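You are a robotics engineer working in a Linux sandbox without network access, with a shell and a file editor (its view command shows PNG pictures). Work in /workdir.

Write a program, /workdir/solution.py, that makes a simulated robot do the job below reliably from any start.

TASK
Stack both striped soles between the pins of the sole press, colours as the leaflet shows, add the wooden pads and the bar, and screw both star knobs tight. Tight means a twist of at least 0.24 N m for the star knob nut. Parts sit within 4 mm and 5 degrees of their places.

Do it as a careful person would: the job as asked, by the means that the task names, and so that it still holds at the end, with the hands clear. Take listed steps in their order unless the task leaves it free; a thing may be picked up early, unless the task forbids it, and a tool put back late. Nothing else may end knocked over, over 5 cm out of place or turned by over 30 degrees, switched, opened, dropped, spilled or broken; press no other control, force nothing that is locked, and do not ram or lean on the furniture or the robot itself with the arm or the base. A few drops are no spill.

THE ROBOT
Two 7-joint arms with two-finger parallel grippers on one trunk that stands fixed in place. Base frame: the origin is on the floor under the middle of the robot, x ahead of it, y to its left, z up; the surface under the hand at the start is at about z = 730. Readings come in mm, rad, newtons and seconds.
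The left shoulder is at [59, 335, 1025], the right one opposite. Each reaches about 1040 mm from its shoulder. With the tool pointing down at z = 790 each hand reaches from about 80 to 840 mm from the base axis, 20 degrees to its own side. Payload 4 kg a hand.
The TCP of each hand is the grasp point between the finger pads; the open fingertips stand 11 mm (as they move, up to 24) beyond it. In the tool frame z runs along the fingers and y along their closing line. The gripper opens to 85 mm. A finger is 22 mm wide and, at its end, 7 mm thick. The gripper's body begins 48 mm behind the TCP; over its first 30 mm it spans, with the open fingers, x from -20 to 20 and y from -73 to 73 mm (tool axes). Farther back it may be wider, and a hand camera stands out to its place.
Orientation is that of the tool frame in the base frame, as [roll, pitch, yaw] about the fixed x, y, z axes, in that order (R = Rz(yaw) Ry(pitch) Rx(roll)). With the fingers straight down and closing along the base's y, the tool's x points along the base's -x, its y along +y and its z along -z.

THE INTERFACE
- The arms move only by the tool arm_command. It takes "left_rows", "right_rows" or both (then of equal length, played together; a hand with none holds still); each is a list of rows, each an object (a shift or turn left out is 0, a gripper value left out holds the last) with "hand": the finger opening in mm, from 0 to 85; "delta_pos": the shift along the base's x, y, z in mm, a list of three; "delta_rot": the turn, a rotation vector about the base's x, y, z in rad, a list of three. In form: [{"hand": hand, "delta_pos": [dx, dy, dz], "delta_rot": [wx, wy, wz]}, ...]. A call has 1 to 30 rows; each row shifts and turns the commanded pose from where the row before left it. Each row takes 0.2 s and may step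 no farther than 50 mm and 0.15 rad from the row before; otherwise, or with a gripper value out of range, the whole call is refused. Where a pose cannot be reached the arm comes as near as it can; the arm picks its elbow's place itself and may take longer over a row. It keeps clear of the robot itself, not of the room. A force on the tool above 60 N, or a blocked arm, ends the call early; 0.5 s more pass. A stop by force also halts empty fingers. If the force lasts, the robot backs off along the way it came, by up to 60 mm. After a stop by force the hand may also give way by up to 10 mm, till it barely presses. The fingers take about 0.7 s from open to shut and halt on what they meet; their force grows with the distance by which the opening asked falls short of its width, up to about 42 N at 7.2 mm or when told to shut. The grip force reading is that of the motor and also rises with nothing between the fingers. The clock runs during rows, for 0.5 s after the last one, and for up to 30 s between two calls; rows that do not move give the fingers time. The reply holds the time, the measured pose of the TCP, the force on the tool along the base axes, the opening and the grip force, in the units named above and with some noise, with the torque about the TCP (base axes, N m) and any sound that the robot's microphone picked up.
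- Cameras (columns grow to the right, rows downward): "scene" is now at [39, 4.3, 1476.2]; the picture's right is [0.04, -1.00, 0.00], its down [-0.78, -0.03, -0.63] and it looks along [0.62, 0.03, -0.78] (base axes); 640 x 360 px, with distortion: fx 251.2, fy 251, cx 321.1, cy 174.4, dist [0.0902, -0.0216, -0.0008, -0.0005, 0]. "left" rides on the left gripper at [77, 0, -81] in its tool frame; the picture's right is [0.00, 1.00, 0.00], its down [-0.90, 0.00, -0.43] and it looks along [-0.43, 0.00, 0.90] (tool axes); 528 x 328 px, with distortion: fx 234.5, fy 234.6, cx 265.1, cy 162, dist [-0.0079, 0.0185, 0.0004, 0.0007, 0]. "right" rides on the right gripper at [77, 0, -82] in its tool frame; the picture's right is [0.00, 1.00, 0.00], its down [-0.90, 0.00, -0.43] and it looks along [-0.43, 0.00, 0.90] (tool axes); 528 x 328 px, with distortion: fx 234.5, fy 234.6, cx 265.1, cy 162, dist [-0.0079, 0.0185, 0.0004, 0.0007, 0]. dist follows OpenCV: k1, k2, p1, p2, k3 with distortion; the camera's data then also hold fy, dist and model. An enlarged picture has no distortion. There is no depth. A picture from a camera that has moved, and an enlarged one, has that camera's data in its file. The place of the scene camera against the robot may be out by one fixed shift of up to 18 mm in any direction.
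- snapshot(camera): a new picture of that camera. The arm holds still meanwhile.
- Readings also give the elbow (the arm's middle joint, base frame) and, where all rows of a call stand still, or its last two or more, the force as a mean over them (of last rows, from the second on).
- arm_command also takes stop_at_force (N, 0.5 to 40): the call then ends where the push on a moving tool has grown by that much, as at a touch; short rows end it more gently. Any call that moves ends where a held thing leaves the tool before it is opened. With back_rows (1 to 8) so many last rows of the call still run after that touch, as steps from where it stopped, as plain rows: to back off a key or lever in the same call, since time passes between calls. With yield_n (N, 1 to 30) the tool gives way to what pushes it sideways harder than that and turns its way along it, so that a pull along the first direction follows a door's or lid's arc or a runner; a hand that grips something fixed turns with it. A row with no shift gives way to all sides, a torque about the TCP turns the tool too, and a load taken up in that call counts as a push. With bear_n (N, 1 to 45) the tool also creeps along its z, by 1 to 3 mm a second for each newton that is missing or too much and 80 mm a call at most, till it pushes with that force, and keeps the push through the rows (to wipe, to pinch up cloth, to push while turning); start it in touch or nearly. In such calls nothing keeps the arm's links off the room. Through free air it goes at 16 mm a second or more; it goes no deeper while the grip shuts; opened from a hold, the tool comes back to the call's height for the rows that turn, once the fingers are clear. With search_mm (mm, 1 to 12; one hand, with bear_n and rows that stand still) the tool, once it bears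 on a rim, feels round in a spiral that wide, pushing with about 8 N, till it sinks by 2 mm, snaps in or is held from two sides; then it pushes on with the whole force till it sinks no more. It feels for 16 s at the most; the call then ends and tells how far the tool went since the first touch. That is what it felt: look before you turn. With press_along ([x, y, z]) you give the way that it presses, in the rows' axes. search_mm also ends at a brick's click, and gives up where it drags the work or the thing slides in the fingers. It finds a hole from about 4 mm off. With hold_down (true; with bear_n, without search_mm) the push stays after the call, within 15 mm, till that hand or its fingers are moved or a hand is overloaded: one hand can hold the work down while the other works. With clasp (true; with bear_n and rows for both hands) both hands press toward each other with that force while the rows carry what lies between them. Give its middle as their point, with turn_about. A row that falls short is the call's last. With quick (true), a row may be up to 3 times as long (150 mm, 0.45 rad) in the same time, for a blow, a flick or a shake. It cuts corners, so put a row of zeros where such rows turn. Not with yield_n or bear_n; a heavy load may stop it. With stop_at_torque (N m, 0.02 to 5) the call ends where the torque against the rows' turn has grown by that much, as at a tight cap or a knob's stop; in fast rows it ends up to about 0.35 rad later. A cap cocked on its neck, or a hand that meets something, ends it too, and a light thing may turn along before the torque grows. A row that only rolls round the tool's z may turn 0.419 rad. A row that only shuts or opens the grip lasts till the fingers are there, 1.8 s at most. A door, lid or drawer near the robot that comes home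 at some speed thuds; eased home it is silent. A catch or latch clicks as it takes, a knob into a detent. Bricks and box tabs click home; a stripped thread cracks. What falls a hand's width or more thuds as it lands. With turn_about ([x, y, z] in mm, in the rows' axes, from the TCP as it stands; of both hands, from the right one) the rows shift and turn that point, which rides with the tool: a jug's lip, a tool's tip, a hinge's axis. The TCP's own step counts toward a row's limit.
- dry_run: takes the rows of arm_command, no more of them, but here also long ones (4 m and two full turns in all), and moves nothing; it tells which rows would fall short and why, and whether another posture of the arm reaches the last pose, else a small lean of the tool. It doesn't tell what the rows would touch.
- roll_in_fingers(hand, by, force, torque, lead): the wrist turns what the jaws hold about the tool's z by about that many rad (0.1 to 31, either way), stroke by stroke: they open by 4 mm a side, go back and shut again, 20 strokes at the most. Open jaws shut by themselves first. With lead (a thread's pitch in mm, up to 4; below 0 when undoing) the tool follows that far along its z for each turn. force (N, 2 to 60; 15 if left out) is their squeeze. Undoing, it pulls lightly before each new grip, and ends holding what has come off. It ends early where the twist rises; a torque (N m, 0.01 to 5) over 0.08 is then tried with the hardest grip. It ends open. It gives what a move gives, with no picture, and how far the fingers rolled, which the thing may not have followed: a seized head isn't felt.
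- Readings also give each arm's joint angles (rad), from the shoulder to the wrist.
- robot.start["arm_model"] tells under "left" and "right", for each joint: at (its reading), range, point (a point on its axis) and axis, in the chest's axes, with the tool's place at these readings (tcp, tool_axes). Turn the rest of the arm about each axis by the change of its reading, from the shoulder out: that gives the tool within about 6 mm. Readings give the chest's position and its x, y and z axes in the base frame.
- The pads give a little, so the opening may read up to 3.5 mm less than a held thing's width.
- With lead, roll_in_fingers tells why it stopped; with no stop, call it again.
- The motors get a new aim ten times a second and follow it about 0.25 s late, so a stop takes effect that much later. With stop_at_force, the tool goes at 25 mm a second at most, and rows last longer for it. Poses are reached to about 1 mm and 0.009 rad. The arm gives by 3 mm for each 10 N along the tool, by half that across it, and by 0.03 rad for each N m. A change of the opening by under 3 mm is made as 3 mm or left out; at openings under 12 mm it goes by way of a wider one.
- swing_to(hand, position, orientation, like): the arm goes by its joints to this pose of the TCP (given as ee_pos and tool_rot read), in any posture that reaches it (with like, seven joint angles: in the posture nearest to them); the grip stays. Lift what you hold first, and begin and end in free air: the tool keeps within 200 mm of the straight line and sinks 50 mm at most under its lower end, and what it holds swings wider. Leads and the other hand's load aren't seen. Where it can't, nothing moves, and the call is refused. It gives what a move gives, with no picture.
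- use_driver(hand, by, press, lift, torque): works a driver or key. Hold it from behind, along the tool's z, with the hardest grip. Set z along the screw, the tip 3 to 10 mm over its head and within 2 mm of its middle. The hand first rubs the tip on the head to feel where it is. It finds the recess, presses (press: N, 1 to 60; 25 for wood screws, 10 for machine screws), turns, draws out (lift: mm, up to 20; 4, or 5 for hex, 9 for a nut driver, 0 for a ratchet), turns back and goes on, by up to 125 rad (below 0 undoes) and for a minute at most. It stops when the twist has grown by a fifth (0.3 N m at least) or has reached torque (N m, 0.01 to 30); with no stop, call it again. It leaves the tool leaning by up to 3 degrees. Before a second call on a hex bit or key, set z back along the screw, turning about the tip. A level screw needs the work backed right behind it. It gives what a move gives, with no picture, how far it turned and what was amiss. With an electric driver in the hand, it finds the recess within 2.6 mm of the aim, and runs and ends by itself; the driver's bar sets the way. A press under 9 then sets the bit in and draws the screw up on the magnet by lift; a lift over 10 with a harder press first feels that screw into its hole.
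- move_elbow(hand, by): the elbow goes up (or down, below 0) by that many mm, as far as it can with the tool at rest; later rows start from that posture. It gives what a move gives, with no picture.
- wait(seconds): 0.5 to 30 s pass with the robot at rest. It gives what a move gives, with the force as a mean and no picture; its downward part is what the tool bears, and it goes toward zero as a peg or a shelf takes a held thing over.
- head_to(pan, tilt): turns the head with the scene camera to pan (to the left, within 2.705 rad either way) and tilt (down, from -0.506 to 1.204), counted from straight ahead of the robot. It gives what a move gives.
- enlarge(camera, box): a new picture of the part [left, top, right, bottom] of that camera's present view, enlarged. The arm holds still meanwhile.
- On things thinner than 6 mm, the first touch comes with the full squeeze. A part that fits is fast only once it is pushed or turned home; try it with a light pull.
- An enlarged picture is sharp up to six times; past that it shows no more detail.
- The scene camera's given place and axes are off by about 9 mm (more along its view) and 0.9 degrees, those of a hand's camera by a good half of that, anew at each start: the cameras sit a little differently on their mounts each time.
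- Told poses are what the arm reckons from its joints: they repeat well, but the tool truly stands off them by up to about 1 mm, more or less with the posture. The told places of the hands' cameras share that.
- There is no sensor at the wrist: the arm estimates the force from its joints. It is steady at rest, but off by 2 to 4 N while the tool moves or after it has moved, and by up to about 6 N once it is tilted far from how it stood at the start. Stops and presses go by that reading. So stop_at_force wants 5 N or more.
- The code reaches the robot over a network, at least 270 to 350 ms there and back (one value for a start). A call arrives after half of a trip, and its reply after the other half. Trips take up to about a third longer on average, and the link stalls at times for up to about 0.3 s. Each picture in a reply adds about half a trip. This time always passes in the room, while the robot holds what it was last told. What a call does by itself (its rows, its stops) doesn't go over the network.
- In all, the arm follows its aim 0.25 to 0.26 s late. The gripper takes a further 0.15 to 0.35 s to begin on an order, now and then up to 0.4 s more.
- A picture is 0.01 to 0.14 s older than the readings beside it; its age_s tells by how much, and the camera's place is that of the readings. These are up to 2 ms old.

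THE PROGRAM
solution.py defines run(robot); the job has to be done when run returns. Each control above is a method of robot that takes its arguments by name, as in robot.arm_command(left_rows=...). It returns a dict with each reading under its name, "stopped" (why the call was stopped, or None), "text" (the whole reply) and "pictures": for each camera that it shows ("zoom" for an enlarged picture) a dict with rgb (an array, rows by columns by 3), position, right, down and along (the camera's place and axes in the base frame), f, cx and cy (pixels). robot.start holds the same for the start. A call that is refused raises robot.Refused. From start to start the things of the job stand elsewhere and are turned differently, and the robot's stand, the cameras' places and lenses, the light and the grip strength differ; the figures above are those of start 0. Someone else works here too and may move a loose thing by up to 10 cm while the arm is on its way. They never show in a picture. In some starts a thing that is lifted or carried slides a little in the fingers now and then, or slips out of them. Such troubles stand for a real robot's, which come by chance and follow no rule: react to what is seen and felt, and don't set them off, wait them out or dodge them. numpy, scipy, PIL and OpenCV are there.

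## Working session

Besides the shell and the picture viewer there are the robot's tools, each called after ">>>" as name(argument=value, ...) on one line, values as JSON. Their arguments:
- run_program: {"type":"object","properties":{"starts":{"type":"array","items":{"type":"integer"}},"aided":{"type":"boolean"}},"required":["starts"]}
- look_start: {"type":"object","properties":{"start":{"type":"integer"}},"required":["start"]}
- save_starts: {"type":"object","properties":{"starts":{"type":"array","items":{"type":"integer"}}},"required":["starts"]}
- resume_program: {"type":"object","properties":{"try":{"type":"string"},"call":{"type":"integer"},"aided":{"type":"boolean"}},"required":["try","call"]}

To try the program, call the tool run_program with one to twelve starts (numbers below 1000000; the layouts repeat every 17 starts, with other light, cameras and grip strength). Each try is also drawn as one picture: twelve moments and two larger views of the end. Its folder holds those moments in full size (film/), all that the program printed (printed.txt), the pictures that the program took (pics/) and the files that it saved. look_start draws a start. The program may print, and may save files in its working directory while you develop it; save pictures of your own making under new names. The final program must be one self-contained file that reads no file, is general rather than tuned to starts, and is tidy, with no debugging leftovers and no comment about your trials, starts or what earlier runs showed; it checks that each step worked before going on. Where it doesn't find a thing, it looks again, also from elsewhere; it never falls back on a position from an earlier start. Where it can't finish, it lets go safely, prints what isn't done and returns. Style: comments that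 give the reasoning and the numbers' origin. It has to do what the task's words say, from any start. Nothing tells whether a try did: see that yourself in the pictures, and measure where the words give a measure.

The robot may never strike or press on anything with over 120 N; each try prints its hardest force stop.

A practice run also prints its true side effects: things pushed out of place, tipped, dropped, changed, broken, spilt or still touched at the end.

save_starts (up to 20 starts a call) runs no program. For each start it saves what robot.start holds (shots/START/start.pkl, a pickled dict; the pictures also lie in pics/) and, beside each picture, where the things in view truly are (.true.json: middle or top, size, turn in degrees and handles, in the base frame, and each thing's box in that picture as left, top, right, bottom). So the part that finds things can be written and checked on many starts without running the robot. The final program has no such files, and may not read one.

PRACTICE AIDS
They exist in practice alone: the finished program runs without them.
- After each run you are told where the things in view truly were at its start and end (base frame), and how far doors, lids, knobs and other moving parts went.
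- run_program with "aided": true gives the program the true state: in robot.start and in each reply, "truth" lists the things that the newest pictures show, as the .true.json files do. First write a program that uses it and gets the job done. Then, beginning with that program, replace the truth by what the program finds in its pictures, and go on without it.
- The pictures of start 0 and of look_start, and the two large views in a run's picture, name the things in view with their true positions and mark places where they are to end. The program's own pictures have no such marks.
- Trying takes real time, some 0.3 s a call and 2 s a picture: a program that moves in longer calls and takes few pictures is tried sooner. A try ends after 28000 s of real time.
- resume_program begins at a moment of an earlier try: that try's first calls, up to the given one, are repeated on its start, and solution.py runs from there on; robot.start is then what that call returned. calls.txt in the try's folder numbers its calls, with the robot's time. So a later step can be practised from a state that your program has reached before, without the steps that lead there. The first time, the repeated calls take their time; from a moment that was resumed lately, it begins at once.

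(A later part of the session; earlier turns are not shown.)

```bash
cd /workdir; cat dev/d_job.py
```

```text
# -------------------------------------------------------------------------------- the job

TRAVEL_HEIGHT = STUD_HEIGHT + 18  # over the plate, for the fingertips and what they carry
MEETING = shift(500, 0, SWING_Z)  # for a handover: both hands reach it when they are level
ATTEMPTS = 8
SLACK = 1.7  # what is left between a knob and the bar at first: a turn, and the threads' difference
STROKE, STROKES = KNOB.period / 2, 16  # each stroke takes a lobe past one of the jaws
# How far a guess may be off, as (xy, z, tilt, yaw), for a thing that lies flat at a known height,
# that lies about so, that has fallen, and that is held.
FLAT, LYING = (6.0, 0.03, 0.0005, 0.1), (6.0, 6.0, 0.1, 0.1)
FALLEN, HELD = (8.0, 15.0, 0.25, 0.15), (4.0, 3.0, 0.1, 0.05)


@dataclass(eq=False)
class Part:
    name: str
    postures: tuple  # the things that it may look like; the first is the right way up
    side: int  # the side of the press that it belongs to; 0 for the middle
    seat: np.ndarray  # its final pose in the press's frame
    drop: float  # how far it goes down along its pins or studs
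    thing: Thing = None  # the posture in which it was last seen
    pose: np.ndarray = None  # and where
    lost: bool = True  # whether it has to be sought anew
    arm: Arm = None  # the arm that put it in
    tried: tuple = ()  # the holds that it has been taken with
    done: bool = False

    def note(self, found):
        # A knob's outline is so short that dark clutter may fit three quarters of it.
        if found.support >= (CLEAR_SUPPORT if self.postures[0] is KNOB else GOOD_SUPPORT):
            self.thing, self.pose, self.lost = found.thing, found.pose, False


# hold: the tool's pose in the thing's frame; roll: what the pick adds; seat: as that arm reckons.
Grip = namedtuple("Grip", "arm hold roll seat")
# What a hand has taken, where that lay, and how it is held.
Load = namedtuple("Load", "arm part home hold")


def parts_in_order():
    parts, stack = [], 0.0

    def add(postures, side, y, entry):
        thing = postures[0]
        name = f"{SIDES[side]} {thing.name}" if side else thing.name
        parts.append(Part(name, postures, side, shift(0, side * y, stack + thing.height), entry - stack))

    for colour in COLOURS + ("wood",):
        for side in SIDES:
            add(sole_part(side, colour), side, SOLE_Y, PIN_HEIGHT)
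        stack = parts[-1].seat[2, 3]
    add((BAR,), 0, 0.0, STUD_HEIGHT)
    stack += BAR_HEIGHT
    for side in SIDES:
        add((KNOB, OVERTURNED_KNOB), side, STUD_Y, STUD_HEIGHT)
    return parts


def opening_for(thing):
    """6 mm to spare at each finger: enough for the aim, and clear of the things next to it."""
    return thing.handle.width + 12


def alike(thing):
    """The turns about its own axis that leave the thing as it was."""
    return [turn(z=angle) for angle in np.arange(0, 2 * np.pi - 0.01, thing.period)]


def turned_like(thing, pose, other):
    """Of the poses that look alike, the one that is turned most nearly as the other."""
    return min((pose @ same for same in alike(thing)), key=lambda each: np.linalg.norm(difference(other, each)[3:]))


def apart(thing, a, b):
    """The greatest distance of a point of the thing between two poses: sideways, and in height."""
    steps = apply(turned_like(thing, a, b), thing.edges[:, POINT]) - apply(b, thing.edges[:, POINT])
    sideways = steps.mean(0, keepdims=True) if thing.name == "knob" else steps  # its turn is of no account
    return np.linalg.norm(sideways[:, :2], axis=1).max(), abs(steps[:, 2]).max()


def holds(thing):
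    """Every way to hold the thing, as (cost, hold, roll); upright and in the middle costs nothing.

    A roll costs most, since the pads then meet only the thing's edges.
    """
    handle = thing.handle
    tip, open_tip = fingertip(handle.shut or handle.width), fingertip(opening_for(thing))
    for flip, lean, roll, offset in product((0, np.pi), handle.leans, handle.rolls, handle.offsets):
        # The lowest corner of the tips stays at the handle's depth, however the hand is tilted.
        lift = 11 * np.sin(abs(lean)) + max(
            (opening_for(thing) / 2 + 7.5) * np.sin(abs(roll)) - (tip - open_tip), 0)
        tips = handle.place @ turn(z=flip) @ shift(offset, 0, lift)
        hold = tips @ DOWN @ turn(y=lean) @ shift(z=-tip)
        yield 4 * abs(lean) + 25 * abs(roll) + abs(offset) / 20, hold, tips @ turn(x=roll) @ inverse(tips)


class Job:
    def __init__(self, robot):
        self.robot = robot
        self.arms = [Arm(robot, side) for side in SIDES]
        self.parts = parts_in_order()
        self.scene_cast = colour_cast(robot.start["pictures"]["scene"])
        self.scene_camera = None  # in the press's frame
        self.press = None
        self.load = None

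    def park(self, but=None):
        for arm in self.arms:
            if arm is not but:
                arm.park()

    def over(self, tool, z):
        """The tool's pose, raised so that what is at height z under it clears the studs."""
        return raised(tool, max(self.press[2, 3] + TRAVEL_HEIGHT - z, 15))

    # ---- finding

    def scene(self, camera, points):
        return View(enlarged(self.robot, "scene", camera, points), camera, self.scene_cast)

    def find_press(self):
        """Finds the press with the scene camera, and then places all three cameras by it."""
        self.park()
        z = TABLE_Z + PLATE_HEIGHT
        for pan in (0.0, 0.4, -0.4):
            self.robot.head_to(pan=pan, tilt=0.9)
            camera = camera_pose(self.robot.snapshot(camera="scene")["pictures"]["scene"])
            middle = turn(z=pan) @ shift(610, 0, z)  # of the part of the table that the hands reach
            view = self.scene(camera, apply(middle, list(product((-210, 210), (-300, 300), [0]))))
            found = seek(view, [PRESS], [middle], 250, (8, 8, 0.015, 0.1))
            if found.support:  # seen so obliquely, the plate's front edge misleads; its white lines do not
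                view = self.scene(camera, around(PRESS, found.pose, 25))
                found = fit([view], PRESS_LINES, found.pose, (8, 15, 0.015, 0.05))
            if found.support >= GOOD_SUPPORT:
                break
        else:
            raise Setback("the press is not in view")
        self.scene_camera = inverse(found.pose) @ camera
        for arm in self.arms:
            arm.calibrate(shift(*found.pose[:2, 3], z) @ turn(z=yaw_of(found.pose)))
            arm.park()
        self.press = self.arms[0].press

    def twins(self, part):
        """A box round the other side's part: overturned, the one looks just like the other."""
        return [around(other.thing, other.pose, 0) for other in self.parts
                if not other.lost and other.thing.name == part.postures[0].name and other is not part]

    def survey(self, parts):
        """Looks for the parts with the scene camera: each on its own side first, then everywhere."""
        self.park()
        camera, pictures = self.press @ self.scene_camera, {}
        for part in parts:
            thing = part.postures[0]
            home = 0 if thing is KNOB else part.side
            for area in sorted((0, 1, -1), key=lambda area: abs(area - home)):
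                middle = self.press @ shift(y=area * 320)  # the rests stand about so far aside
                if area not in pictures:
                    corners = apply(middle, list(product((-290, 290), (-270, 270), [0])))
                    pictures[area] = enlarged(self.robot, "scene", camera, corners)
                view = View(pictures[area], camera, self.scene_cast, self.twins(part))
                top = raised(middle, thing.height - (0 if area else PLATE_HEIGHT))
                part.note(seek(view, [thing], [top], 280, (6.0, 4.0, 0.03, 0.1)))
                if not part.lost:
                    break

    def overlook(self, part, point):
        """Looks for the part round a point with a hand camera; it may lie askew on other things."""
        arm = self.arms[0 if point[1] > 0 else 1]
        self.park(but=arm)
        ground = shift(point[0], point[1], self.press[2, 3])
        arm.move(arm.viewpoint(ground[:3, 3], 270), opening=85)
        view = arm.look(apply(ground, list(product((-180, 180), (-180, 180), [0]))), self.twins(part))
        # Level, it lies about as high as the plate, half a stack or the pins; askew, it leans on these.
        level = [raised(ground, part.postures[0].height + z) for z in (-6, 18, 42)]
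        askew = [raised(ground, 25) @ turn(tilt * np.cos(way), tilt * np.sin(way))
                 for tilt in (0.3, 0.6) for way in np.arange(6) * np.pi / 3]
        part.note(seek(view, part.postures, level + askew, 130, FALLEN))

    def find(self, part):
        """Round the place where it was last, then from the head, then all over the table."""
        if part.pose is not None:
            self.overlook(part, part.pose[:3, 3])
        if part.lost:
            self.survey([part])
        for y, x in product((0, 200, -200, 400, -400), (-110, 90)):  # each look covers 260 mm
            if part.lost:
                self.overlook(part, apply(self.press, [x, y, 0]))
        if part.lost:
            raise Failure(f"the {part.name} is nowhere to be seen")

    def look_at(self, arm, part, radius):
        """Updates the pose of a part under the hand; returns how far it is from where it was."""
        thing, guess = part.thing, part.pose
        view = arm.look(around(thing, guess, radius), self.twins(part))
        # On the slats, which are as high as the plate, or on the table.
        heights = [arm.press[2, 3] + thing.height - drop for drop in (0, PLATE_HEIGHT)]
        found = fit([view], thing, guess, LYING)
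        if leaves_doubt(found):
            planes = [guess] + [shift(*guess[:2, 3], z) for z in heights]
            found = best_of([found, seek(view, [thing], planes, radius, LYING)])
        if found.support < GOOD_SUPPORT:
            part.lost = True
            raise Setback("it is not where it was")
        rough = turned_like(thing, found.pose, guess)
        free = fit([view], thing, rough, LYING, reach=2.5)
        # One picture gives the height only to a few mm, and the narrow bar's roll hardly at all.
        # If the part lies flat, the surface gives both; so a flat pose near by may fit a little worse.
        z = min(heights + [(arm.press @ part.seat)[2, 3]], key=lambda z: abs(rough[2, 3] - z))
        level = raised(levelled(rough), z - rough[2, 3])
        flat = fit([view], thing, level, FLAT, reach=3)
        worse = 0.12 if apart(thing, free.pose, level)[1] < 10 else 0.0
        part.pose = flat.pose if flat.support >= max(free.support - worse, GOOD_SUPPORT) else free.pose
        return max(apart(thing, part.pose, guess))

    # ---- picking

    def grips(self, part, arms):
        """Every arm and hold that reach both the part and its seat, as (cost, grip).

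        A wound-up wrist, a reach across to the other side and a hold that has failed all cost more.
        """
        thing = part.thing
        for arm, (cost, hold, roll), same in product(arms, holds(thing), alike(thing)):
            grip = Grip(arm, same @ hold, same @ roll @ same.T, None)
            pick = part.pose @ grip.roll @ grip.hold
            if not arm.reaches(pick):
                continue
            cost += 0.3 * abs(arm.wrist_turn(pick)) + sum(np.allclose(grip.hold, earlier) for earlier in part.tried)
            if thing.overturned:  # the other arm will take it over and put it in
                yield cost + (arm.side == part.side), grip
                continue
            for seat in (arm.press @ part.seat @ other for other in alike(thing)):
                place = self.over(seat @ grip.hold, seat[2, 3] - thing.height)
                if arm.reaches(place):
                    yield cost + 0.3 * abs(arm.wrist_turn(place)) + (arm.side == -part.side), grip._replace(seat=seat)

    def obstacles(self, press, near):
        """Points on the press and on the parts, as far as they are within a hand's reach of `near`."""
        tops = np.vstack([apply(press, press_tops())] + [
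            apply(part.pose, part.thing.edges[::2, POINT]) for part in self.parts if not part.lost])
        return columns(tops[np.linalg.norm((tops - near[:3, 3])[:, :2], axis=1) < 150])

    def choose_grip(self, part, arms, at_part):
        """The cheapest grip, counting in what it lacks of 5 mm of room round the open hand."""
        at_seat = self.obstacles(self.press, self.press @ part.seat)
        boxes = hand_boxes(opening_for(part.thing))
        best, least = None, np.inf
        for cost, grip in sorted(self.grips(part, arms), key=lambda option: option[0]):
            if cost >= least:
                break
            room = most_room(boxes, part.pose @ grip.roll @ grip.hold, at_part)[0]
            if grip.seat is not None:
                room = min(room, clearance(boxes, grip.seat @ grip.hold, at_seat)[0])
            cost += 0.25 * max(5 - room, 0) ** 2 + 10 * (room < 0.5)
            if cost < least:
                best, least = grip, cost
        if best is None:
            part.lost = True
            raise Setback("it lies out of reach")
        return best

    def approach(self, part):
        """Brings a hand over the part, until a look confirms the pose that the grip was chosen for.

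        Someone may have moved the part by 100 mm meanwhile, so each look goes that far.
        """
        for allowed in (5, 10, 10, 10):
            grip = self.choose_grip(part, self.arms, self.obstacles(self.press, part.pose))
            self.park(but=grip.arm)
            above = self.over(part.pose @ grip.roll @ grip.hold, part.pose[2, 3] - part.thing.height)
            grip.arm.move(grip.arm.drawn_in(above), opening=opening_for(part.thing))
            if self.look_at(grip.arm, part, 110) < allowed and grip.arm.reaches(part.pose @ grip.roll @ grip.hold):
                return grip
        raise Setback("it does not lie still")

    @staticmethod
    def reach_round(arm, goal, height):
        """Lowers the open fingers round a thing; after a touch, once more a little to each side."""
        for aside in (0.0, 1.2, -1.2):
            aim = goal @ shift(y=aside)
            if aside:
                arm.move(raised(aim, height + 5))
            short = arm.feel(aim)
            if short <= 3:
                if short:  # the tips stand on what the thing lies on, and shutting pushes them out further
                    arm.move(raised(arm.pose, 2))
                return
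        raise Setback("the fingers met something")

    def pick(self, part, grip):
        """Takes the part after a last look from close by, and lifts it over the studs."""
        arm, thing = grip.arm, part.thing
        arm.move(raised(part.pose @ grip.roll @ grip.hold, thing.height + 14), step=20)
        if self.look_at(arm, part, 25) > 8:
            raise Setback("it has moved")
        _, goal = most_room(hand_boxes(opening_for(thing)), part.pose @ grip.roll @ grip.hold,
< truncated lines 298-316 >
...from that hold; returns the fit and the new hold."""
        self.check_held()
        arm, part = self.load.arm, self.load.part
        thing = squeezed(part.thing, arm.gap)._replace(spots=[])  # on edge, white is shaded to grey
        views = [arm.look(around(thing, arm.pose @ inverse(hold), 15))]
        guess = arm.pose @ inverse(hold)
        if thing.name == "bar":  # its ends are out of the hand camera's view
            views.append(self.scene(arm.press @ self.scene_camera, around(thing, guess, 30)))
        # Between flat pads a thing can slide and tip about the closing line, but not roll. Only the
        # bar may stay askew there, when a rolled hand has taken it.
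        locked = np.cross(hold[:3, 1], [0, 0, 1]) * (thing.name != "bar")
        found = fit(views, thing, guess, HELD, locked=locked)
        if leaves_doubt(found):
            tips = arm.pose @ shift(z=fingertip(arm.gap))
            slides = [tips @ shift(x, 0, z) @ turn(y=pitch) @ inverse(tips) @ guess
                      for x, z, pitch in product((-10, 0, 10), (0, 5), np.linspace(-0.3, 0.3, 5))]
            if thing.name == "bar":  # it may have been pushed along when its ends were out of view
                slides += [guess @ shift(y=y) for y in range(-100, 101, 10)]
            others = best_of(fit(views, thing, slid, HELD, locked=locked) for slid in slides)
            if others.support > found.support + 0.08:
                found = others
        pose = fit(views, thing, found.pose, HELD, reach=2.5, locked=locked).pose
        return found._replace(pose=pose), inverse(pose) @ arm.pose

    def see_load(self):
        """Brings the load's hold up to date; returns the pose of what is held."""
        found, hold = self.look_in_hand(self.load.hold)
        if found.support < GOOD_SUPPORT:
            raise Setback("it cannot be made out in the fingers")
        self.load = self.load._replace(hold=hold)
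        return found.pose

    def turn_over(self, part):
        """Passes an overturned part to the other hand, which takes it by its top; returns that grip."""
        giver, thing = self.load.arm, part.postures[0]
        empty = taker = self.arms[giver is self.arms[0]]
        self.see_load()
        giver.park()
        # Both hands are level: the part's top faces the taker, and the giver has its camera up.
        to_tool = shift(z=-thing.height) @ turn(x=np.pi) @ self.load.hold
        offer = max((MEETING @ turn(x=-taker.side * np.pi / 2) @ turn(z=roll) @ to_tool
                     for roll in np.arange(0, 2 * np.pi, 0.1)), key=lambda tool: tool[2, 0])
        try:
            giver.swing(offer, LEVEL_JOINTS)
            giver.move(offer, step=25)
            offered = replace(part, thing=thing, pose=offer @ inverse(to_tool))
            grip = self.choose_grip(offered, [taker], np.vstack(giver.fingers()))
            goal = offered.pose @ grip.hold @ shift(z=1.5)  # the two arms' errors add up: rather too deep
            taker.swing(goal @ shift(z=-150), LEVEL_JOINTS)
            for back in (150, 45):  # a hand's length off, then just short of the part
                taker.move(goal @ shift(z=-back), opening=opening_for(thing))
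            if taker.feel(goal) <= 3:
                taker.grip(thing.handle.shut)
            if not taker.holds(thing):
                raise Setback("the other hand does not get hold of it")
            empty, part.thing, part.arm = giver, thing, taker
            self.load = Load(taker, part, grip.seat, inverse(offered.pose) @ taker.pose)
            return grip
        finally:
            empty.grip(85)
            empty.move(empty.drawn_in(empty.pose @ shift(z=-150)), step=25)
            empty.park()
            self.load.arm.park()

    def line_up(self, part, grip):
        """Brings the held part to 5 mm over its pins or studs; returns how it is held."""
        arm, seat = grip.arm, grip.seat
        bottom = seat[2, 3] - part.thing.height
        arm.move(self.over(seat @ self.load.hold, bottom), step=25)
        hover = raised(seat, part.drop + 5)
        for attempt in range(7):
            pose, hold = self.see_load(), self.load.hold
            aside, height = apart(part.thing, pose, hover)
            # The joints stick by half a millimetre; the tapers and chamfers catch 1.6 mm and more.
            if aside < 0.7 + 0.15 * attempt and height < 2.5:
                return hold
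            if aside > 3 or tilt_of(pose) > 0.05:  # set it right before it goes lower
                arm.move(self.over(seat @ hold, bottom), step=15)
            arm.feel(hover @ hold, step=5)
        raise Setback("it cannot be lined up")

    def place(self, part, grip):
        """Lowers a layer, a pad or the bar into its seat, lets go, and looks whether it lies there."""
        arm, seat = grip.arm, grip.seat
        hold = self.line_up(part, grip)
        # If the fingertips reach below the part, they land first; it then drops that little.
        tips = corners_of((-11, -arm.gap / 2, 0), (11, arm.gap / 2, fingertip(arm.gap)))
        below = -part.thing.height - apply(hold, tips)[:, 2].min()
        arm.feel(raised(seat, max(below + 0.5, 0)) @ hold)
        # Foam that catches on a pin turns in the fingers with too little force to be felt.
        found, _ = self.look_in_hand(hold)
        if found.support >= GOOD_SUPPORT and apart(part.thing, found.pose, seat)[1] > 0.7 * part.drop:
            raise Setback("it does not go down")
        self.let_go(arm, part.thing)
        arm.move(self.over(arm.pose, seat[2, 3] - part.thing.height + 45), step=20)
        part.pose = seat
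        self.look_at(arm, part, 25)
        if not self.is_seated(arm, part):
            raise Setback("it does not sit in its place")

    def let_go(self, arm, thing):
        arm.grip(opening_for(thing))
        self.load = None
        arm.feel(raised(arm.pose, 20), force=15, step=5)

    @staticmethod
    def is_seated(arm, part):
        """Within the task's 4 mm, and not caught on top of a pin or a stud.

        What is not caught lies flat, though its own shadow may make its outline look tilted.
        """
        aside, height = apart(part.thing, part.pose, arm.press @ part.seat)
        return not part.thing.overturned and aside < 4 and height < 0.4 * part.drop

    # ---- the knobs

    def set_on_stud(self, part, grip):
        """Slides the knob down to where the thread takes it; the fingers stay on it."""
        arm, on_thread = grip.arm, raised(grip.seat, THREAD_LENGTH)
        hold = self.line_up(part, grip)
        if arm.feel(on_thread @ hold, step=2) > 3:  # it stands on the stud's rim
            arm.command([{}] * 3, bear_n=10, search_mm=4)
        arm.command([{}] * 3, bear_n=6)
        if max(apart(KNOB, self.look_in_hand(hold)[0].pose, on_thread)) > 4.5:
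            raise Setback("it does not go onto the stud")
        part.pose, self.load = on_thread, None

    def knob_grip(self, part, heading=0.0):
        """The tool's pose round a knob on its stud, with the wrist so far from its middle."""
        position = apply(part.pose @ KNOB.handle.place, [0, 0, fingertip(KNOB.handle.width)])
        return hand_pose(position, 0, 0, part.arm.bearing(hand_pose(position, 0, 0, 0)) + heading)

    def reach_knob(self, part):
        arm, grip = part.arm, self.knob_grip(part)
        if distance(arm.pose, grip) > 5:
            self.park(but=arm)
            if arm.squeezes:
                arm.grip(opening_for(KNOB))
            arm.move(raised(grip, 40), opening=opening_for(KNOB))
            if arm.feel(grip) > 3:
                raise Setback("the fingers met something")

    @staticmethod
    def see_knob(part):
        seat = part.arm.press @ part.seat
        view = part.arm.look(around(KNOB, part.pose, 20))
        found = seek(view, [KNOB], [seat, raised(seat, THREAD_LENGTH)], 10, LYING)
        if found.support < GOOD_SUPPORT:
            raise Setback("it cannot be made out on its stud")
        return found.pose

    def leave_knob(self, part):
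        """Lets go and looks; returns how far the knob stands over its place."""
        arm = part.arm
        arm.grip(WIDE)
        arm.feel(raised(arm.pose, 20), force=15, step=5)
        height = (self.see_knob(part) - arm.press @ part.seat)[2, 3]
        arm.rise(arm.pose[2, 3] + 40)
        return height

    def spin(self, part, height, squeeze, torque):
        """Spins a knob down to that height over its place, or till it meets that torque.

        The reading's scatter ends a call now and then, too. So the knob has met something only
        when two calls in a row have got no further.
        """
        seat, stalls = part.arm.press @ part.seat, 0
        for _ in range(16):  # a call makes about two turns
            depth = part.pose[2, 3] - seat[2, 3] - height
            if depth < 0.05 or stalls == 2:
                break
            self.reach_knob(part)
            made = part.arm.roll(depth, squeeze, torque)
            part.pose = raised(part.pose, -made)
            stalls = stalls + 1 if made < 0.03 else 0

    def run_down(self, part):
        """Screws a knob down to about a turn over the bar, and no further.

        The studs stand outside the pads: a knob that goes on by itself levers the other end of
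        the bar up by eight times as much, over the thread that the other knob needs.
        """
        self.spin(part, SLACK, squeeze=15, torque=0.4)
        height = self.leave_knob(part)
        if height > SLACK + 3:  # the picture gives it to 2 mm
            part.pose = raised(part.arm.press @ part.seat, height - 2)
            raise Setback("it has not gone down the thread")

    def snug(self, part, ease):
        """Spins a knob till it touches the bar, with a squeeze that slips there, and eases it by that angle."""
        self.spin(part, -SLACK, squeeze=6, torque=0.07)
        part.pose = part.arm.press @ part.seat
        if ease:
            part.arm.move(self.knob_grip(part, -ease / 2), opening=WIDE)
            part.arm.wrench(-ease)
        if abs(self.leave_knob(part)) > 4:
            raise Setback("it does not stand on the bar")

    def tighten(self, part):
        """Twists a knob till the jaws slip on it; returns whether it turned at all.

        The wrist feels alike whether the jaws slip or the knob drags on the bar; the pictures
        tell them apart, to 0.01 rad. The twist is read to 0.05 N m.
        """
        arm, start = part.arm, self.knob_grip(part, STROKE / 2)
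        self.reach_knob(part)
        arm.move(start, opening=WIDE)
        yaw, moved = yaw_of(self.see_knob(part)), False
        for _ in range(STROKES):
            twist = arm.wrench(STROKE)
            arm.move(start)
            before, yaw = yaw, yaw_of(self.see_knob(part))
            if STROKE / 2 + wrapped(before - yaw - STROKE / 2, KNOB.period) > 0.05:
                moved = True
            elif twist > TIGHT + 0.05:
                break
        else:
            raise Setback("it does not get tight")
        if abs(self.leave_knob(part)) > 4:
            raise Setback("it is not in its place")
        print(f"The {part.name} holds a twist of {twist:.2f} N m.")
        return moved

    # ---- the whole

    def put_back(self):
        """Lays what a hand holds where it came from, and notes where the part is to be sought."""
        arm, part, home, hold = self.load
        back = raised(home, 1) @ hold
        if arm.holds(part.thing) and distance(arm.pose, back) > 3:
            stuck = arm.feel(self.over(arm.pose, arm.pose[2, 3] - fingertip(arm.gap)), force=25, step=5)
            if not stuck:
                with suppress(Setback):
                    arm.move(arm.drawn_in(self.over(back, home[2, 3] - part.thing.height)), step=25)
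                    arm.feel(back, step=4)
        part.pose, part.lost = arm.pose @ inverse(hold), distance(arm.pose, back) > 15
        self.let_go(arm, part.thing)

    def recover(self):
        """Empties both hands and takes them up."""
        if self.load:
            self.put_back()
        for arm in self.arms:
            if arm.squeezes:
                arm.grip(min(arm.gap + 12, 85))
            arm.rise(TABLE_Z + PLATE_HEIGHT + TRAVEL_HEIGHT + 25)

    def put_in(self, part):
        """One attempt to bring a part from wherever it lies to its place."""
        if part.lost:
            self.find(part)
        grip = self.approach(part)
        part.arm, part.tried = grip.arm, part.tried + (grip.hold,)
        if part.thing is not KNOB and self.is_seated(grip.arm, part):  # it has fallen into its place
            return
        self.pick(part, grip)
        if part.thing.overturned:
            grip = self.turn_over(part)
        if part.thing is KNOB:
            self.set_on_stud(part, grip)
        else:
            self.place(part, grip)

    def persist(self, name, step, *arguments):
        """Repeats a step, from empty hands, till it works."""
        for _ in range(ATTEMPTS):
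            try:
                return step(*arguments)
            except (Setback, self.robot.Refused) as setback:
                print(f"The {name}: {setback}.")
                self.recover()
        raise Failure(f"the {name} failed {ATTEMPTS} times")

    def add(self, part):
        self.persist(part.name, self.put_in, part)
        if part.thing is KNOB:
            self.persist(part.name, self.run_down, part)
        else:
            part.done = True

    def do(self):
        self.persist("press", self.find_press)
        self.persist("survey", self.survey, self.parts)
        for part in self.parts:
            self.add(part)
        # The first knob to touch lifts the bar's far end up to the other one. Eased by a quarter
        # turn, it lets that end down on its pad again, and the bar is clamped level.
        left, right = self.parts[-2:]
        self.persist(left.name, self.snug, left, np.pi / 2)
        self.persist(right.name, self.snug, right, 0.0)
        # Each knob changes the load on the other one: take turns till one is found tight as it is.
        for knob, other in ((left, right), (right, left)) * 3:
            knob.done = False
            moved = self.persist(knob.name, self.tighten, knob)
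            knob.done = True
            if other.done and not moved:
                break

    def finish(self):
        """Takes the hands clear, however far the job has got, and says what is left of it."""
        try:
            self.recover()
            self.park()
        except (Setback, self.robot.Refused) as reason:
            print(f"The hands are not parked: {reason}.")
        left_over = [part.name for part in self.parts if not part.done]
        print(f"Not done: {', '.join(left_over)}." if left_over else "The job is done.")


def run(robot):
    job = Job(robot)
    try:
        job.do()
    except (Failure, robot.Refused) as reason:
        print(f"Stopped: {reason}.")
    finally:
        job.finish()
```

```bash
cd /workdir; sed -n 292,320p dev/d_job.py; cat dev/a_things.py
```

```text
        """Takes the part after a last look from close by, and lifts it over the studs."""
        arm, thing = grip.arm, part.thing
        arm.move(raised(part.pose @ grip.roll @ grip.hold, thing.height + 14), step=20)
        if self.look_at(arm, part, 25) > 8:
            raise Setback("it has moved")
        _, goal = most_room(hand_boxes(opening_for(thing)), part.pose @ grip.roll @ grip.hold,
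                            self.obstacles(arm.press, part.pose))
        self.reach_round(arm, goal, thing.height)
        arm.grip(thing.handle.shut)
        home = goal @ inverse(grip.hold)  # it gives way to the shutting fingers
        self.load = Load(arm, part, home, inverse(home) @ arm.pose)
        self.check_held()
        if arm.feel(raised(arm.pose, 12), force=20):
            raise Setback("it does not come along")
        arm.move(arm.drawn_in(self.over(arm.pose, part.pose[2, 3] - thing.height + 12)), step=20)
        self.check_held()

    def check_held(self):
        if not self.load.arm.holds(self.load.part.thing):
            raise Setback("the fingers do not hold it")

    # ---- placing

    def look_in_hand(self, hold):
        """Fits the held part, which may have slid from that hold; returns the fit and the new hold."""
        self.check_held()
        arm, part = self.load.arm, self.load.part
        thing = squeezed(part.thing, arm.gap)._replace(spots=[])  # on edge, white is shaded to grey
        views = [arm.look(around(thing, arm.pose @ inverse(hold), 15))]
"""Stacks two striped soles in the sole press, adds the pads and the bar, and tightens both knobs.

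Every thing is found by its outline: a coarse search in a picture redrawn as seen from above, then
a fit of the thing's edges to the picture. The clearances (0.8 mm at the pins and the studs) are
smaller than the errors of the told poses, so each part is lined up from a picture that shows both
the part in the fingers and the press: what is wrong with that camera's place then cancels.

Each step is checked by a look or by feel. After a setback the hand lays down what it holds, the
part is sought again and the step begins anew; a part that has fallen upside down is turned over by
passing it from hand to hand.

Units are mm, rad and N. Poses are 4 x 4 matrices in the base frame.
"""
from collections import namedtuple
from contextlib import suppress
from dataclasses import dataclass, replace
from itertools import product

import cv2
import numpy as np
from scipy.interpolate import CubicSpline
from scipy.optimize import least_squares
from scipy.spatial.transform import Rotation


# ------------------------------------------------------------------------------------ poses

def shift(x=0.0, y=0.0, z=0.0):
    pose = np.eye(4)
    pose[:3, 3] = x, y, z
    return pose


def turn(x=0.0, y=0.0, z=0.0):
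    """The turn given by a rotation vector."""
    pose = np.eye(4)
    pose[:3, :3] = Rotation.from_rotvec([x, y, z]).as_matrix()
    return pose


def inverse(pose):
    return np.linalg.inv(pose)


def apply(pose, points):
    return np.asarray(points, float) @ pose[:3, :3].T + pose[:3, 3]


def corners_of(low, high):
    return np.array(list(product(*zip(low, high))))


def rotvec(pose):
    return Rotation.from_matrix(pose[:3, :3]).as_rotvec()


def difference(a, b):
    """The shift and the turn that take pose a to pose b, in a's axes."""
    step = inverse(a) @ b
    return np.r_[step[:3, 3], rotvec(step)]


def stepped(pose, step):
    """The counterpart of difference."""
    return pose @ shift(*step[:3]) @ turn(*step[3:])


def yaw_of(pose):
    return np.arctan2(pose[1, 0], pose[0, 0])


def tilt_of(pose):
    return np.arccos(np.clip(pose[2, 2], -1, 1))


def distance(a, b):
    return np.linalg.norm(a[:3, 3] - b[:3, 3])


def levelled(pose):
    return shift(*pose[:3, 3]) @ turn(z=yaw_of(pose))


def raised(pose, by):
    return shift(z=by) @ pose


def wrapped(angle, period=2 * np.pi):
    return (angle + period / 2) % period - period / 2


# ----------------------------------------------------------------------------------- things
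# All sizes are measured from enlarged hand camera pictures taken from several sides. A thing's
# origin is the middle of its top face. The press has x toward the toes and y to the left.

SIDES = {1: "left", -1: "right"}
TABLE_Z = 730.0  # from the task
COLOURS = ("black", "orange", "white", "blue", "yellow")  # the leaflet's steps 2 to 6, bottom first
PLATE_SIZE, PLATE_HEIGHT = (188.0, 268.0), 12.0
LAYER_HEIGHT, PAD_HEIGHT = 6.0, 14.0
SOLE_Y = 47.6  # each sole's middle lies this far to its side of the plate's middle
PIN_HEIGHT, PIN_RADIUS = 42.0, 3.0
RIGHT_PINS = ((-70.5, -67.1), (-70.0, -29.4), (32.9, -80.3), (36.7, -14.5), (69.1, -60.8), (72.5, -23.6))
STUD_Y, STUD_HEIGHT, STUD_RADIUS, STUD_PITCH = 116.0, 76.0, 4.0, 1.25  # M8
BAR_SIZE, BAR_HEIGHT, BAR_HOLE_RADIUS = (26.0, 262.0), 14.0, 4.75
KNOB_HEIGHT, STAR_HEIGHT, KNOB_HOLE_RADIUS = 21.0, 13.5, 4.25
THREAD_LENGTH = 7.7  # a knob slides onto its stud up to this far from the bar
TIGHT = 0.24  # N m, from the task

# The right sole's outline, anticlockwise, x toward the toe; the left one is its mirror image.
SOLE_OUTLINE = np.array([
    (73.1, 16.6), (67.3, 23.2), (59.0, 27.0), (50.0, 28.9), (41.0, 29.4), (31.9, 28.5),
    (23.1, 26.5), (14.5, 23.8), (6.1, 20.7), (-2.3, 17.7), (-10.8, 15.3), (-19.5, 14.5),
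    (-28.3, 15.3), (-37.0, 17.0), (-45.8, 18.9), (-55.0, 19.6), (-64.2, 17.3), (-71.3, 11.5),
    (-74.4, 3.2), (-74.3, -5.8), (-71.0, -13.7), (-64.6, -18.7), (-56.5, -21.0), (-47.8, -21.9),
    (-38.7, -22.2), (-29.7, -22.4), (-20.8, -23.2), (-12.0, -24.4), (-3.1, -25.8), (5.7, -27.4),
    (14.6, -28.8), (23.5, -29.4), (32.2, -28.9), (40.8, -27.2), (49.0, -24.1), (56.6, -19.8),
    (63.1, -14.4), (68.7, -8.1), (73.0, -0.4), (74.7, 8.1)])

# The columns of an outline, which has one row for each of its points.
POINT, OUTWARD, WALL, PAINTED = slice(0, 3), slice(3, 6), 6, 7


def outline(xy, wall, painted=False):
    """A closed edge with the material on its left, over a side wall that goes `wall` mm down."""
    along = np.roll(xy, -1, 0) - np.roll(xy, 1, 0)
    along /= np.linalg.norm(along, axis=1, keepdims=True)
    one = np.ones(len(xy))
    return np.c_[xy, 0 * one, along[:, 1], -along[:, 0], 0 * one, wall * one, painted * one]


def sole_outline(side, wall, painted=False):
    corners = SOLE_OUTLINE if side < 0 else SOLE_OUTLINE[::-1] * [1, -1]
    curve = CubicSpline(np.arange(len(corners) + 1), np.r_[corners, corners[:1]], bc_type="periodic")
    return outline(curve(np.arange(0, len(corners), 0.25)), wall, painted)


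def box_outline(size, wall, spacing):
    corners = np.array([(1, -1), (1, 1), (-1, 1), (-1, -1)]) * np.array(size) / 2
    sides = []
    for a, b in zip(corners, np.roll(corners, -1, 0)):
        length = np.linalg.norm(b - a)
        xy = np.linspace(a, b, max(int(length / spacing), 12))
        sides.append(outline(xy, wall)[1:-1])  # the corners are rounded
    return np.vstack(sides)


def hole_outline(y, radius):
    angle = np.linspace(2 * np.pi, 0, 24, endpoint=False)
    return outline(np.c_[radius * np.cos(angle), y + radius * np.sin(angle)], 0.0)


def knob_outline(depth):
    """The star, with its upper face so far below the mouth of the hole."""
    angle = np.linspace(0, 2 * np.pi, 80, endpoint=False)
    radius = 16.7 + 1.75 * np.cos(5 * angle)  # five lobes, one of them on the x axis
    star = outline(np.c_[radius * np.cos(angle), radius * np.sin(angle)], STAR_HEIGHT)
    star[:, POINT] -= [0, 0, depth]
    return np.r_[star, hole_outline(0.0, KNOB_HOLE_RADIUS)]


def painted_sole(side):
    """The white line on the plate: 1.5 mm wide, just inside the sole's edge."""
    line = sole_outline(side, 0.0, painted=True)[::2]
    line[:, POINT] += [0, side * SOLE_Y, 0] - 0.75 * line[:, OUTWARD]
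    return line


# place: the pose of the fingertips' middle, x along the pads; width: the thing's, between them;
# shut: the opening to ask for; leans, rolls: the turns of the hand that it allows, about the
# closing line and across it; offsets: the shifts along x that it allows.
Handle = namedtuple("Handle", "place width shut leans rolls offsets", defaults=((0.0,), (0.0,), (0.0,)))
# edges: its outline; spots: (x, y, colour) on its top; period: the turn after which it looks alike;
# overturned: whether this is how it looks when it has fallen and lies upside down.
Thing = namedtuple("Thing", "name edges spots height period handle overturned", defaults=(None, False))


def sole_part(side, colour):
    """A pad or a layer: the right way up, and overturned.

    It is taken at the waist, where there are no pins. Overturned, it is taken across the narrowest
    line through the ball, which leaves the waist to the other hand.
    """
    leans = np.linspace(-0.42, 0.42, 13)
    if colour == "wood":
        name, height = "pad", PAD_HEIGHT
        # Here the edges are parallel over the 22 mm of a finger, so that the grip cannot twist it.
        waist = Handle(shift(-25.2, side * 3.2, 3.5 - height) @ turn(z=side * 0.066), 39.8, 0.0, leans)
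    else:
        name, height = colour + " layer", LAYER_HEIGHT
        # Foam squeezes out of a shallow grip, so the tips go below its bottom, 3 mm clear of the
        # slat under its heel. On so thin a thing the jaws first shut with their full force, to
        # 28 mm. Asked for more than that, they spring back and may lose it; 28 mm gives 12 to 16 N.
        waist = Handle(shift(-23.2, side * 3.4, -1.5 - height) @ turn(z=side * 0.066), 39.8, 28.0, leans)
    ball = Handle(shift(32.4, 0, waist.place[2, 3]) @ turn(z=side * 0.26), 56.4, waist.shut and 44.6, leans)
    spots = [(x, 0, colour) for x in (-55, -30, 0, 25, 50)]
    thing = Thing(name, sole_outline(side, height), spots, height, 2 * np.pi, waist)
    return thing, thing._replace(edges=sole_outline(-side, height), handle=ball, overturned=True)


def squeezed(thing, gap):
    """The thing as it looks between fingers with that gap: foam gets narrower all along."""
    if not thing.handle.shut:
        return thing
    place, edges = thing.handle.place, thing.edges.copy()
    narrower = np.diag([1, min((gap - 0.5) / thing.handle.width, 1), 1, 1])
    edges[:, POINT] = apply(place @ narrower @ inverse(place), edges[:, POINT])
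    return thing._replace(edges=edges)


PLATE_EDGES = box_outline(PLATE_SIZE, PLATE_HEIGHT, 5.0)
PRESS_LINES = Thing("press", np.r_[painted_sole(1), painted_sole(-1)],
                    [(x, y, "green") for x in (-50, 50) for y in (-105, 0, 105)], PLATE_HEIGHT, 2 * np.pi)
PRESS = PRESS_LINES._replace(edges=np.r_[PLATE_EDGES, PRESS_LINES.edges])
# The bar lies behind the press, often beyond the reach of an upright hand.
BAR = Thing("bar", np.r_[box_outline(BAR_SIZE, BAR_HEIGHT, 3.0), hole_outline(STUD_Y, BAR_HOLE_RADIUS),
                         hole_outline(-STUD_Y, BAR_HOLE_RADIUS)],
            [(0, STUD_Y, "hole"), (0, -STUD_Y, "hole"), (0, 0, "grey")], BAR_HEIGHT, np.pi,
            Handle(shift(z=1.5 - BAR_HEIGHT) @ turn(z=np.pi / 2), BAR_SIZE[0], 0.0,
                   np.linspace(-0.64, 0.64, 9), np.linspace(-0.21, 0.21, 13), np.linspace(-36, 36, 7)))
# The pads close on the star's lobes, alike from all sides. The hand has to be upright, since it
# turns the knob about its own axis.
KNOB = Thing("knob", knob_outline(0.0), [(x, y, "black") for x in (-7, 7) for y in (-7, 7)], KNOB_HEIGHT,
             2 * np.pi / 5, Handle(shift(z=1.5 - STAR_HEIGHT), 34.3, 0.0))
# The hand that takes it over has room only crosswise to this grip.
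OVERTURNED_KNOB = KNOB._replace(edges=knob_outline(KNOB_HEIGHT - STAR_HEIGHT), overturned=True,
                                handle=KNOB.handle._replace(place=shift(z=2.5 - KNOB_HEIGHT) @ turn(z=np.pi / 2)))


def press_tops():
    """Points on the upper edges of the press itself: what a hand from above may hit."""
    posts = [(x, side * y, PIN_HEIGHT, PIN_RADIUS) for x, y in RIGHT_PINS for side in (1, -1)]
    posts += [(0, side * STUD_Y, STUD_HEIGHT, STUD_RADIUS) for side in (1, -1)]
    rims = [(x + radius * np.cos(angle), y + radius * np.sin(angle), z)
            for x, y, z, radius in posts for angle in np.arange(8) * np.pi / 4]
    return np.r_[PLATE_EDGES[:, POINT], rims]
```

```bash
cd /workdir; cat dev/b_vision.py
```

```text
# --------------------------------------------------------------------------------- pictures

def camera_pose(picture):
    pose = shift(*picture["position"])
    axes = np.c_[picture["right"], picture["down"], picture["along"]]
    pose[:3, :3] = Rotation.from_matrix(axes).as_matrix()
    return pose


def enlarged(robot, camera, pose, points):
    """A new picture, as much enlarged as still shows the points to the camera at that pose."""
    lens = robot.start["pictures"][camera]
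    size = np.array(lens["rgb"].shape[1::-1], float)
    local = apply(inverse(pose), points)
    uv = np.clip(local[:, :2] / np.maximum(local[:, 2:], 1.0) * lens["f"] + [lens["cx"], lens["cy"]], 0, size)
    half = size / 2 * max(*(np.ptp(uv, axis=0) / size), 1 / 6)  # past six times there is no more detail
    middle = np.clip((uv.min(0) + uv.max(0)) / 2, half, size - half)
    box = np.round(np.r_[middle - half, middle + half]).tolist()
    return robot.enlarge(camera=camera, box=box)["pictures"]["zoom"]


def around(thing, pose, margin):
    """The corners of a box round the thing."""
    x, y = np.abs(thing.edges[:, :2]).max(0) + margin
    return apply(pose, corners_of((-x, -y, -thing.height), (x, y, 0)))


def sample(image, uv):
    uv = uv.astype(np.float32)
    return cv2.remap(image, uv[..., 0], uv[..., 1], cv2.INTER_LINEAR, borderMode=cv2.BORDER_REPLICATE)


def greys(rgb):
    """The unsaturated, not too dark pixels: mostly the table."""
    pixels = rgb.reshape(-1, 3)
    chosen = (pixels.min(1) > 0.75 * pixels.max(1)) & (pixels.max(1) > 60)
    return pixels[chosen] if chosen.any() else pixels


def colour_cast(picture):
    grey = greys(cv2.GaussianBlur(picture["rgb"].astype(np.float32), (0, 0), 2))
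    return np.median(grey / grey.mean(1, keepdims=True), 0)


class View:
    """An undistorted picture, the camera's pose, and the pixels that the own fingers hide."""

    def __init__(self, picture, pose, cast, blockers=()):
        self.rgb = (picture["rgb"] / cast).astype(np.float32)
        self.pose, self.f = pose, picture["f"]
        self.centre = np.array([picture["cx"], picture["cy"]])
        self.smooth = cv2.GaussianBlur(self.rgb, (0, 0), 1.0)
        self.slope_v, self.slope_u = np.gradient(self.smooth, axis=(0, 1))
        self.grain = np.median(np.linalg.norm(self.slope_u, axis=2))
        # The table's brightness lies between these; floor, shadows and white things are grey too.
        self.table = np.percentile(greys(self.smooth).max(1), (50, 85))
        self.free = np.zeros(self.rgb.shape[:2], np.float32)
        self.free[3:-3, 3:-3] = 1
        for corners in blockers:
            cv2.fillConvexPoly(self.free, cv2.convexHull(self.project(corners).astype(np.int32)), 0)

    def local(self, points):
        return (points - self.pose[:3, 3]) @ self.pose[:3, :3]

    def project(self, points):
        local = self.local(points)
        return local[..., :2] / np.maximum(local[..., 2:], 1.0) * self.f + self.centre

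    def pixel_size(self, points):
        return np.maximum(self.local(points)[..., 2], 1.0) / self.f

    def sees(self, uv):
        return sample(self.free, uv.reshape(len(uv), -1, 2)).reshape(uv.shape[:-1]) > 0.99


def colour_mask(rgb, colour, table):
    """Which pixels have the colour; `table` is the range of the table's brightness in that picture."""
    hue, saturation, value = cv2.split(cv2.cvtColor(rgb, cv2.COLOR_RGB2HSV))
    if colour == "hole":  # a dark spot of some 10 mm, in a top view with 2 mm pixels
        return value < 0.8 * cv2.morphologyEx(value, cv2.MORPH_CLOSE, np.ones((8, 8), np.uint8))
    brownish = (12 < hue) & (hue < 39)
    # Orange and wood share their hue; their saturations are about 0.77 and 0.55.
    return {"black": (saturation < 0.3) & (value < 0.65 * table[1]),
            "white": (saturation < 0.17) & (value > 0.9 * table[0]),
            "grey": saturation < 0.25,
            "blue": (195 < hue) & (hue < 235) & (saturation > 0.4),
            "yellow": (40 < hue) & (hue < 70) & (saturation > 0.35),
            "orange": brownish & (saturation > 0.665),
            "wood": brownish & (0.35 < saturation) & (saturation <= 0.665),
            "green": (95 < hue) & (hue < 185) & (saturation > 0.09)}[colour]


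# --------------------------------------------------------------------- fitting an outline

Edges = namedtuple("Edges", "points target normal pixel wall painted found")
Fit = namedtuple("Fit", "thing pose support")


def find_edges(view, edges, pose, reach):
    """Seeks the picture's edge within `reach` mm of each visible point of the outline."""
    points, outward = edges[:, POINT], edges[:, OUTWARD]
    uv = view.project(apply(pose, points))
    along = view.project(apply(pose, points + 0.1 * np.cross([0, 0, 1], outward))) - uv
    along /= np.linalg.norm(along, axis=1, keepdims=True) + 1e-9
    normal = np.c_[-along[:, 1], along[:, 0]]
    pixel = view.pixel_size(apply(pose, points))
    # A side wall that faces the camera has two edges. Far apart, each is sought by itself; close
    # together, the one that is found may be either.
    foot = points - edges[:, [WALL]] * [0, 0, 1]
    wall = np.maximum(((view.project(apply(pose, foot)) - uv) * normal).sum(1), 0) * pixel
    apart = wall > 2 * reach + 3 * pixel
    wall[apart] = 0
    points = np.r_[points, foot[apart]]
    rows = np.r_[np.arange(len(edges)), np.flatnonzero(apart)]
    uv = view.project(apply(pose, points)) + (normal * (wall / pixel / 2)[:, None])[rows]
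    span = ((reach + wall / 2) / pixel + 1.5)[rows]
    seen = view.sees(uv) & view.sees(uv - normal[rows] * span[:, None])
    if not seen.any():
        return None
    points, rows, uv, span = points[seen], rows[seen], uv[seen], span[seen]
    along, normal, painted = along[rows], normal[rows], edges[rows, PAINTED] > 0

    offsets = np.linspace(-1, 1, 41) * span[:, None]
    line = uv[:, None] + normal[:, None] * offsets[..., None]
    slope = 0
    for aside in (-2, 0, 2):  # a mean along the edge, against the grain
        at = line + aside * along[:, None]
        slope += (sample(view.slope_u, at) * normal[:, None, [0]]
                  + sample(view.slope_v, at) * normal[:, None, [1]]) / 3
    brightness = sample(view.smooth, line).min(2)
    ridge = (brightness - brightness.min(1, keepdims=True)) / 3
    strength = np.where(painted[:, None], ridge, np.linalg.norm(slope, axis=2))
    before, middle, after = strength[:, :-2], strength[:, 1:-1], strength[:, 2:]
    # The faces are plain, so the first clear edge from the inside is the thing's own; later ones
    # belong to its shadow or to what lies behind it.
    least = np.maximum(np.where(painted, 0.9, 0.35) * strength.max(1), 2.0 * view.grain)
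    peaks = (middle > before) & (middle >= after) & (middle > least[:, None])
    first = np.arange(len(rows)), peaks.argmax(1)
    bend = np.minimum(before[first] - 2 * middle[first] + after[first], -1e-6)
    between = np.clip((before[first] - after[first]) / (2 * bend), -1, 1)
    offset = offsets[:, 1:-1][first] + between * span / 20
    target = uv + normal * offset[:, None]
    return Edges(points, target, normal, pixel[rows], wall[rows], painted, peaks.any(1) & view.sees(target))


def edge_misses(view, found, pose):
    """How far (mm) each edge lies outside the outline, and how a step of the pose changes that."""
    world = apply(pose, found.points)
    local = view.local(world)
    misses = ((found.target - view.project(world)) * found.normal).sum(1) * found.pixel
    misses -= found.wall * (misses > found.wall / 2)
    depthwise = -(found.normal * local[:, :2]).sum(1) / local[:, 2]
    by_shift = np.c_[found.normal, depthwise] @ view.pose[:3, :3].T @ pose[:3, :3]
    # Blur and glare make all edges of a thing seem a little further out or in: the last column.
    return misses, np.c_[by_shift, np.cross(found.points, by_shift), found.pixel * ~found.painted]


def shows_colour(view, thing, pose):
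    """Whether most of the thing's top, as far as it is in view, has its colour."""
    spots = [spot for spot in thing.spots if spot[2] != "hole"]
    if not spots:
        return True
    uv = view.project(apply(pose, [(x, y, 0) for x, y, _ in spots]))
    right = colour_mask(sample(view.smooth, uv[:, None]), spots[0][2], view.table)[:, 0]
    seen = view.sees(uv)
    return 2 * (right & seen).sum() >= seen.sum()


def fit(views, thing, guess, spread, reach=6.0, locked=(0, 0, 0)):
    """Refines a pose. `spread` is how far the guess may be off: (xy, z, tilt, yaw).

    `locked` is an axis of the thing about which it cannot have turned. The support is the share
    of the visible outline that has an edge where it should.
    """
    xy, z, tilt, yaw = spread
    stiffness = np.diag(1 / np.array([xy, xy, z, tilt, tilt, yaw, 0.15]) ** 2)
    stiffness[3:6, 3:6] += np.outer(locked, locked) / 0.001 ** 2
    pose, swell = guess, 0.0
    for reach in np.r_[np.geomspace(reach, 1.0, 5), 1.0]:
        edges = [(view, found) for view in views if (found := find_edges(view, thing.edges, pose, reach))]
        if sum(len(found.points) for _, found in edges) < len(thing.edges) / 4:
            return Fit(thing, guess, 0.0)
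        found = Edges(*map(np.concatenate, zip(*(found for _, found in edges))))
        tolerance = np.sqrt((reach / 3) ** 2 + (0.5 * found.pixel) ** 2 + (found.wall / 3) ** 2)
        for _ in range(4):
            misses, slopes = map(np.concatenate, zip(*(edge_misses(*each, pose) for each in edges)))
            misses -= swell * slopes[:, 6]
            weights = found.found / (tolerance ** 2 * (1 + (misses / tolerance) ** 2) ** 2)
            step = np.linalg.solve(
                slopes.T * weights @ slopes + stiffness,
                slopes.T * weights @ misses - stiffness @ np.r_[difference(guess, pose), swell])
            pose, swell = stepped(pose, step[:6]), swell + step[6]
    support = np.mean(found.found & (abs(misses) < 1.5 * tolerance))
    return Fit(thing, pose, support * shows_colour(views[0], thing, pose))


# -------------------------------------------------------------------- searching a picture

def search(view, thing, plane, radius, count=4):
    """Poses, best first, at which the thing may lie with its top in the plane, near its origin."""
    step = 2.0
    size = int(np.abs(thing.edges[:, :2]).max() * 1.25 / step) + 2
    half = int(radius / step) + size
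    ticks = np.arange(-half, half + 1) * step
    grid = apply(plane, np.stack(np.meshgrid(ticks, ticks, [0], indexing="ij"), -1)[:, :, 0])
    uv = view.project(grid)
    seen = view.sees(uv)
    if not seen.any():
        return []
    blur = max(0.4 * step / np.median(view.pixel_size(grid)[seen]), 0.6)
    top = sample(cv2.GaussianBlur(view.rgb, (0, 0), blur), uv)
    masks = {colour: cv2.dilate((colour_mask(top, colour, view.table) & seen).astype(np.uint8), np.ones((3, 3)))
             for *_, colour in thing.spots}
    # Edge directions as doubled angles, so that light-on-dark and dark-on-light count alike, and
    # with their strength capped, so that a faint outline beats a few strong stray lines.
    slope_x, slope_y = np.gradient(np.log(top + 20), axis=(0, 1))
    field = ((slope_x + 1j * slope_y) ** 2).sum(2) * seen
    field /= abs(field) + 0.003
    field = cv2.GaussianBlur(np.dstack([field.real, field.imag]).astype(np.float32), (0, 0), 1.0)

    best = np.zeros((2 * (half - size) + 1,) * 2, np.float32)
    best_yaw = best.copy()
    for yaw in np.arange(-thing.period / 2, thing.period / 2, min(3.0 / (size * step), 0.1) * 1.6):
        facing = turn(z=yaw)
        cells = np.round(apply(facing, thing.edges[:, POINT])[:, :2] / step).astype(int) + size
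        outward = apply(facing, thing.edges[:, OUTWARD])
        doubled = (outward[:, 0] + 1j * outward[:, 1]) ** 2 / len(cells)
        template = np.zeros((2 * size + 1, 2 * size + 1, 2), np.float32)
        np.add.at(template, tuple(cells.T), np.c_[doubled.real, doubled.imag])
        right_colour = 0.0
        for x, y, colour in thing.spots:
            i, j = np.round(apply(facing, [x, y, 0])[:2] / step).astype(int) + size
            right_colour += masks[colour][i:i + len(best), j:j + len(best)] / len(thing.spots)
        score = cv2.matchTemplate(field, template, cv2.TM_CCORR) * right_colour ** 2 * (right_colour > 0.55)
        best_yaw[score > best] = yaw
        best = np.maximum(best, score)

    poses = []
    while len(poses) < count and best.max() > 0.12:
        i, j = np.unravel_index(best.argmax(), best.shape)
        poses.append(plane @ shift(ticks[i + size], ticks[j + size]) @ turn(z=best_yaw[i, j]))
        best[max(i - 6, 0):i + 7, max(j - 6, 0):j + 7] = 0
    return poses


# On a thing, 80 % and more of the outline has an edge; on shadows, slats or its mirror image, 55 %.
CLEAR_SUPPORT, GOOD_SUPPORT = 0.8, 0.68
PRESS_SUPPORT = 0.55  # its pins and studs hide a part of its lines; a wrong fit has 35 %
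NOTHING = Fit(None, None, 0.0)


def best_of(fits):
    return max(fits, key=lambda found: found.support, default=NOTHING)


def leaves_doubt(found):
    """Whether a better fit may lie near by. The bar's long edges fit wherever it lies along them."""
    return found.support < CLEAR_SUPPORT or found.thing.name == "bar"


def seek(view, things, planes, radius, spread):
    """The best fit of one of the things about one of the planes; a clear one ends the search."""
    best = NOTHING
    for plane in planes:
        best = best_of([best] + [fit([view], thing, pose, spread)
                                 for thing in things for pose in search(view, thing, plane, radius)])
        if best.support >= CLEAR_SUPPORT:
            break
    return best
```

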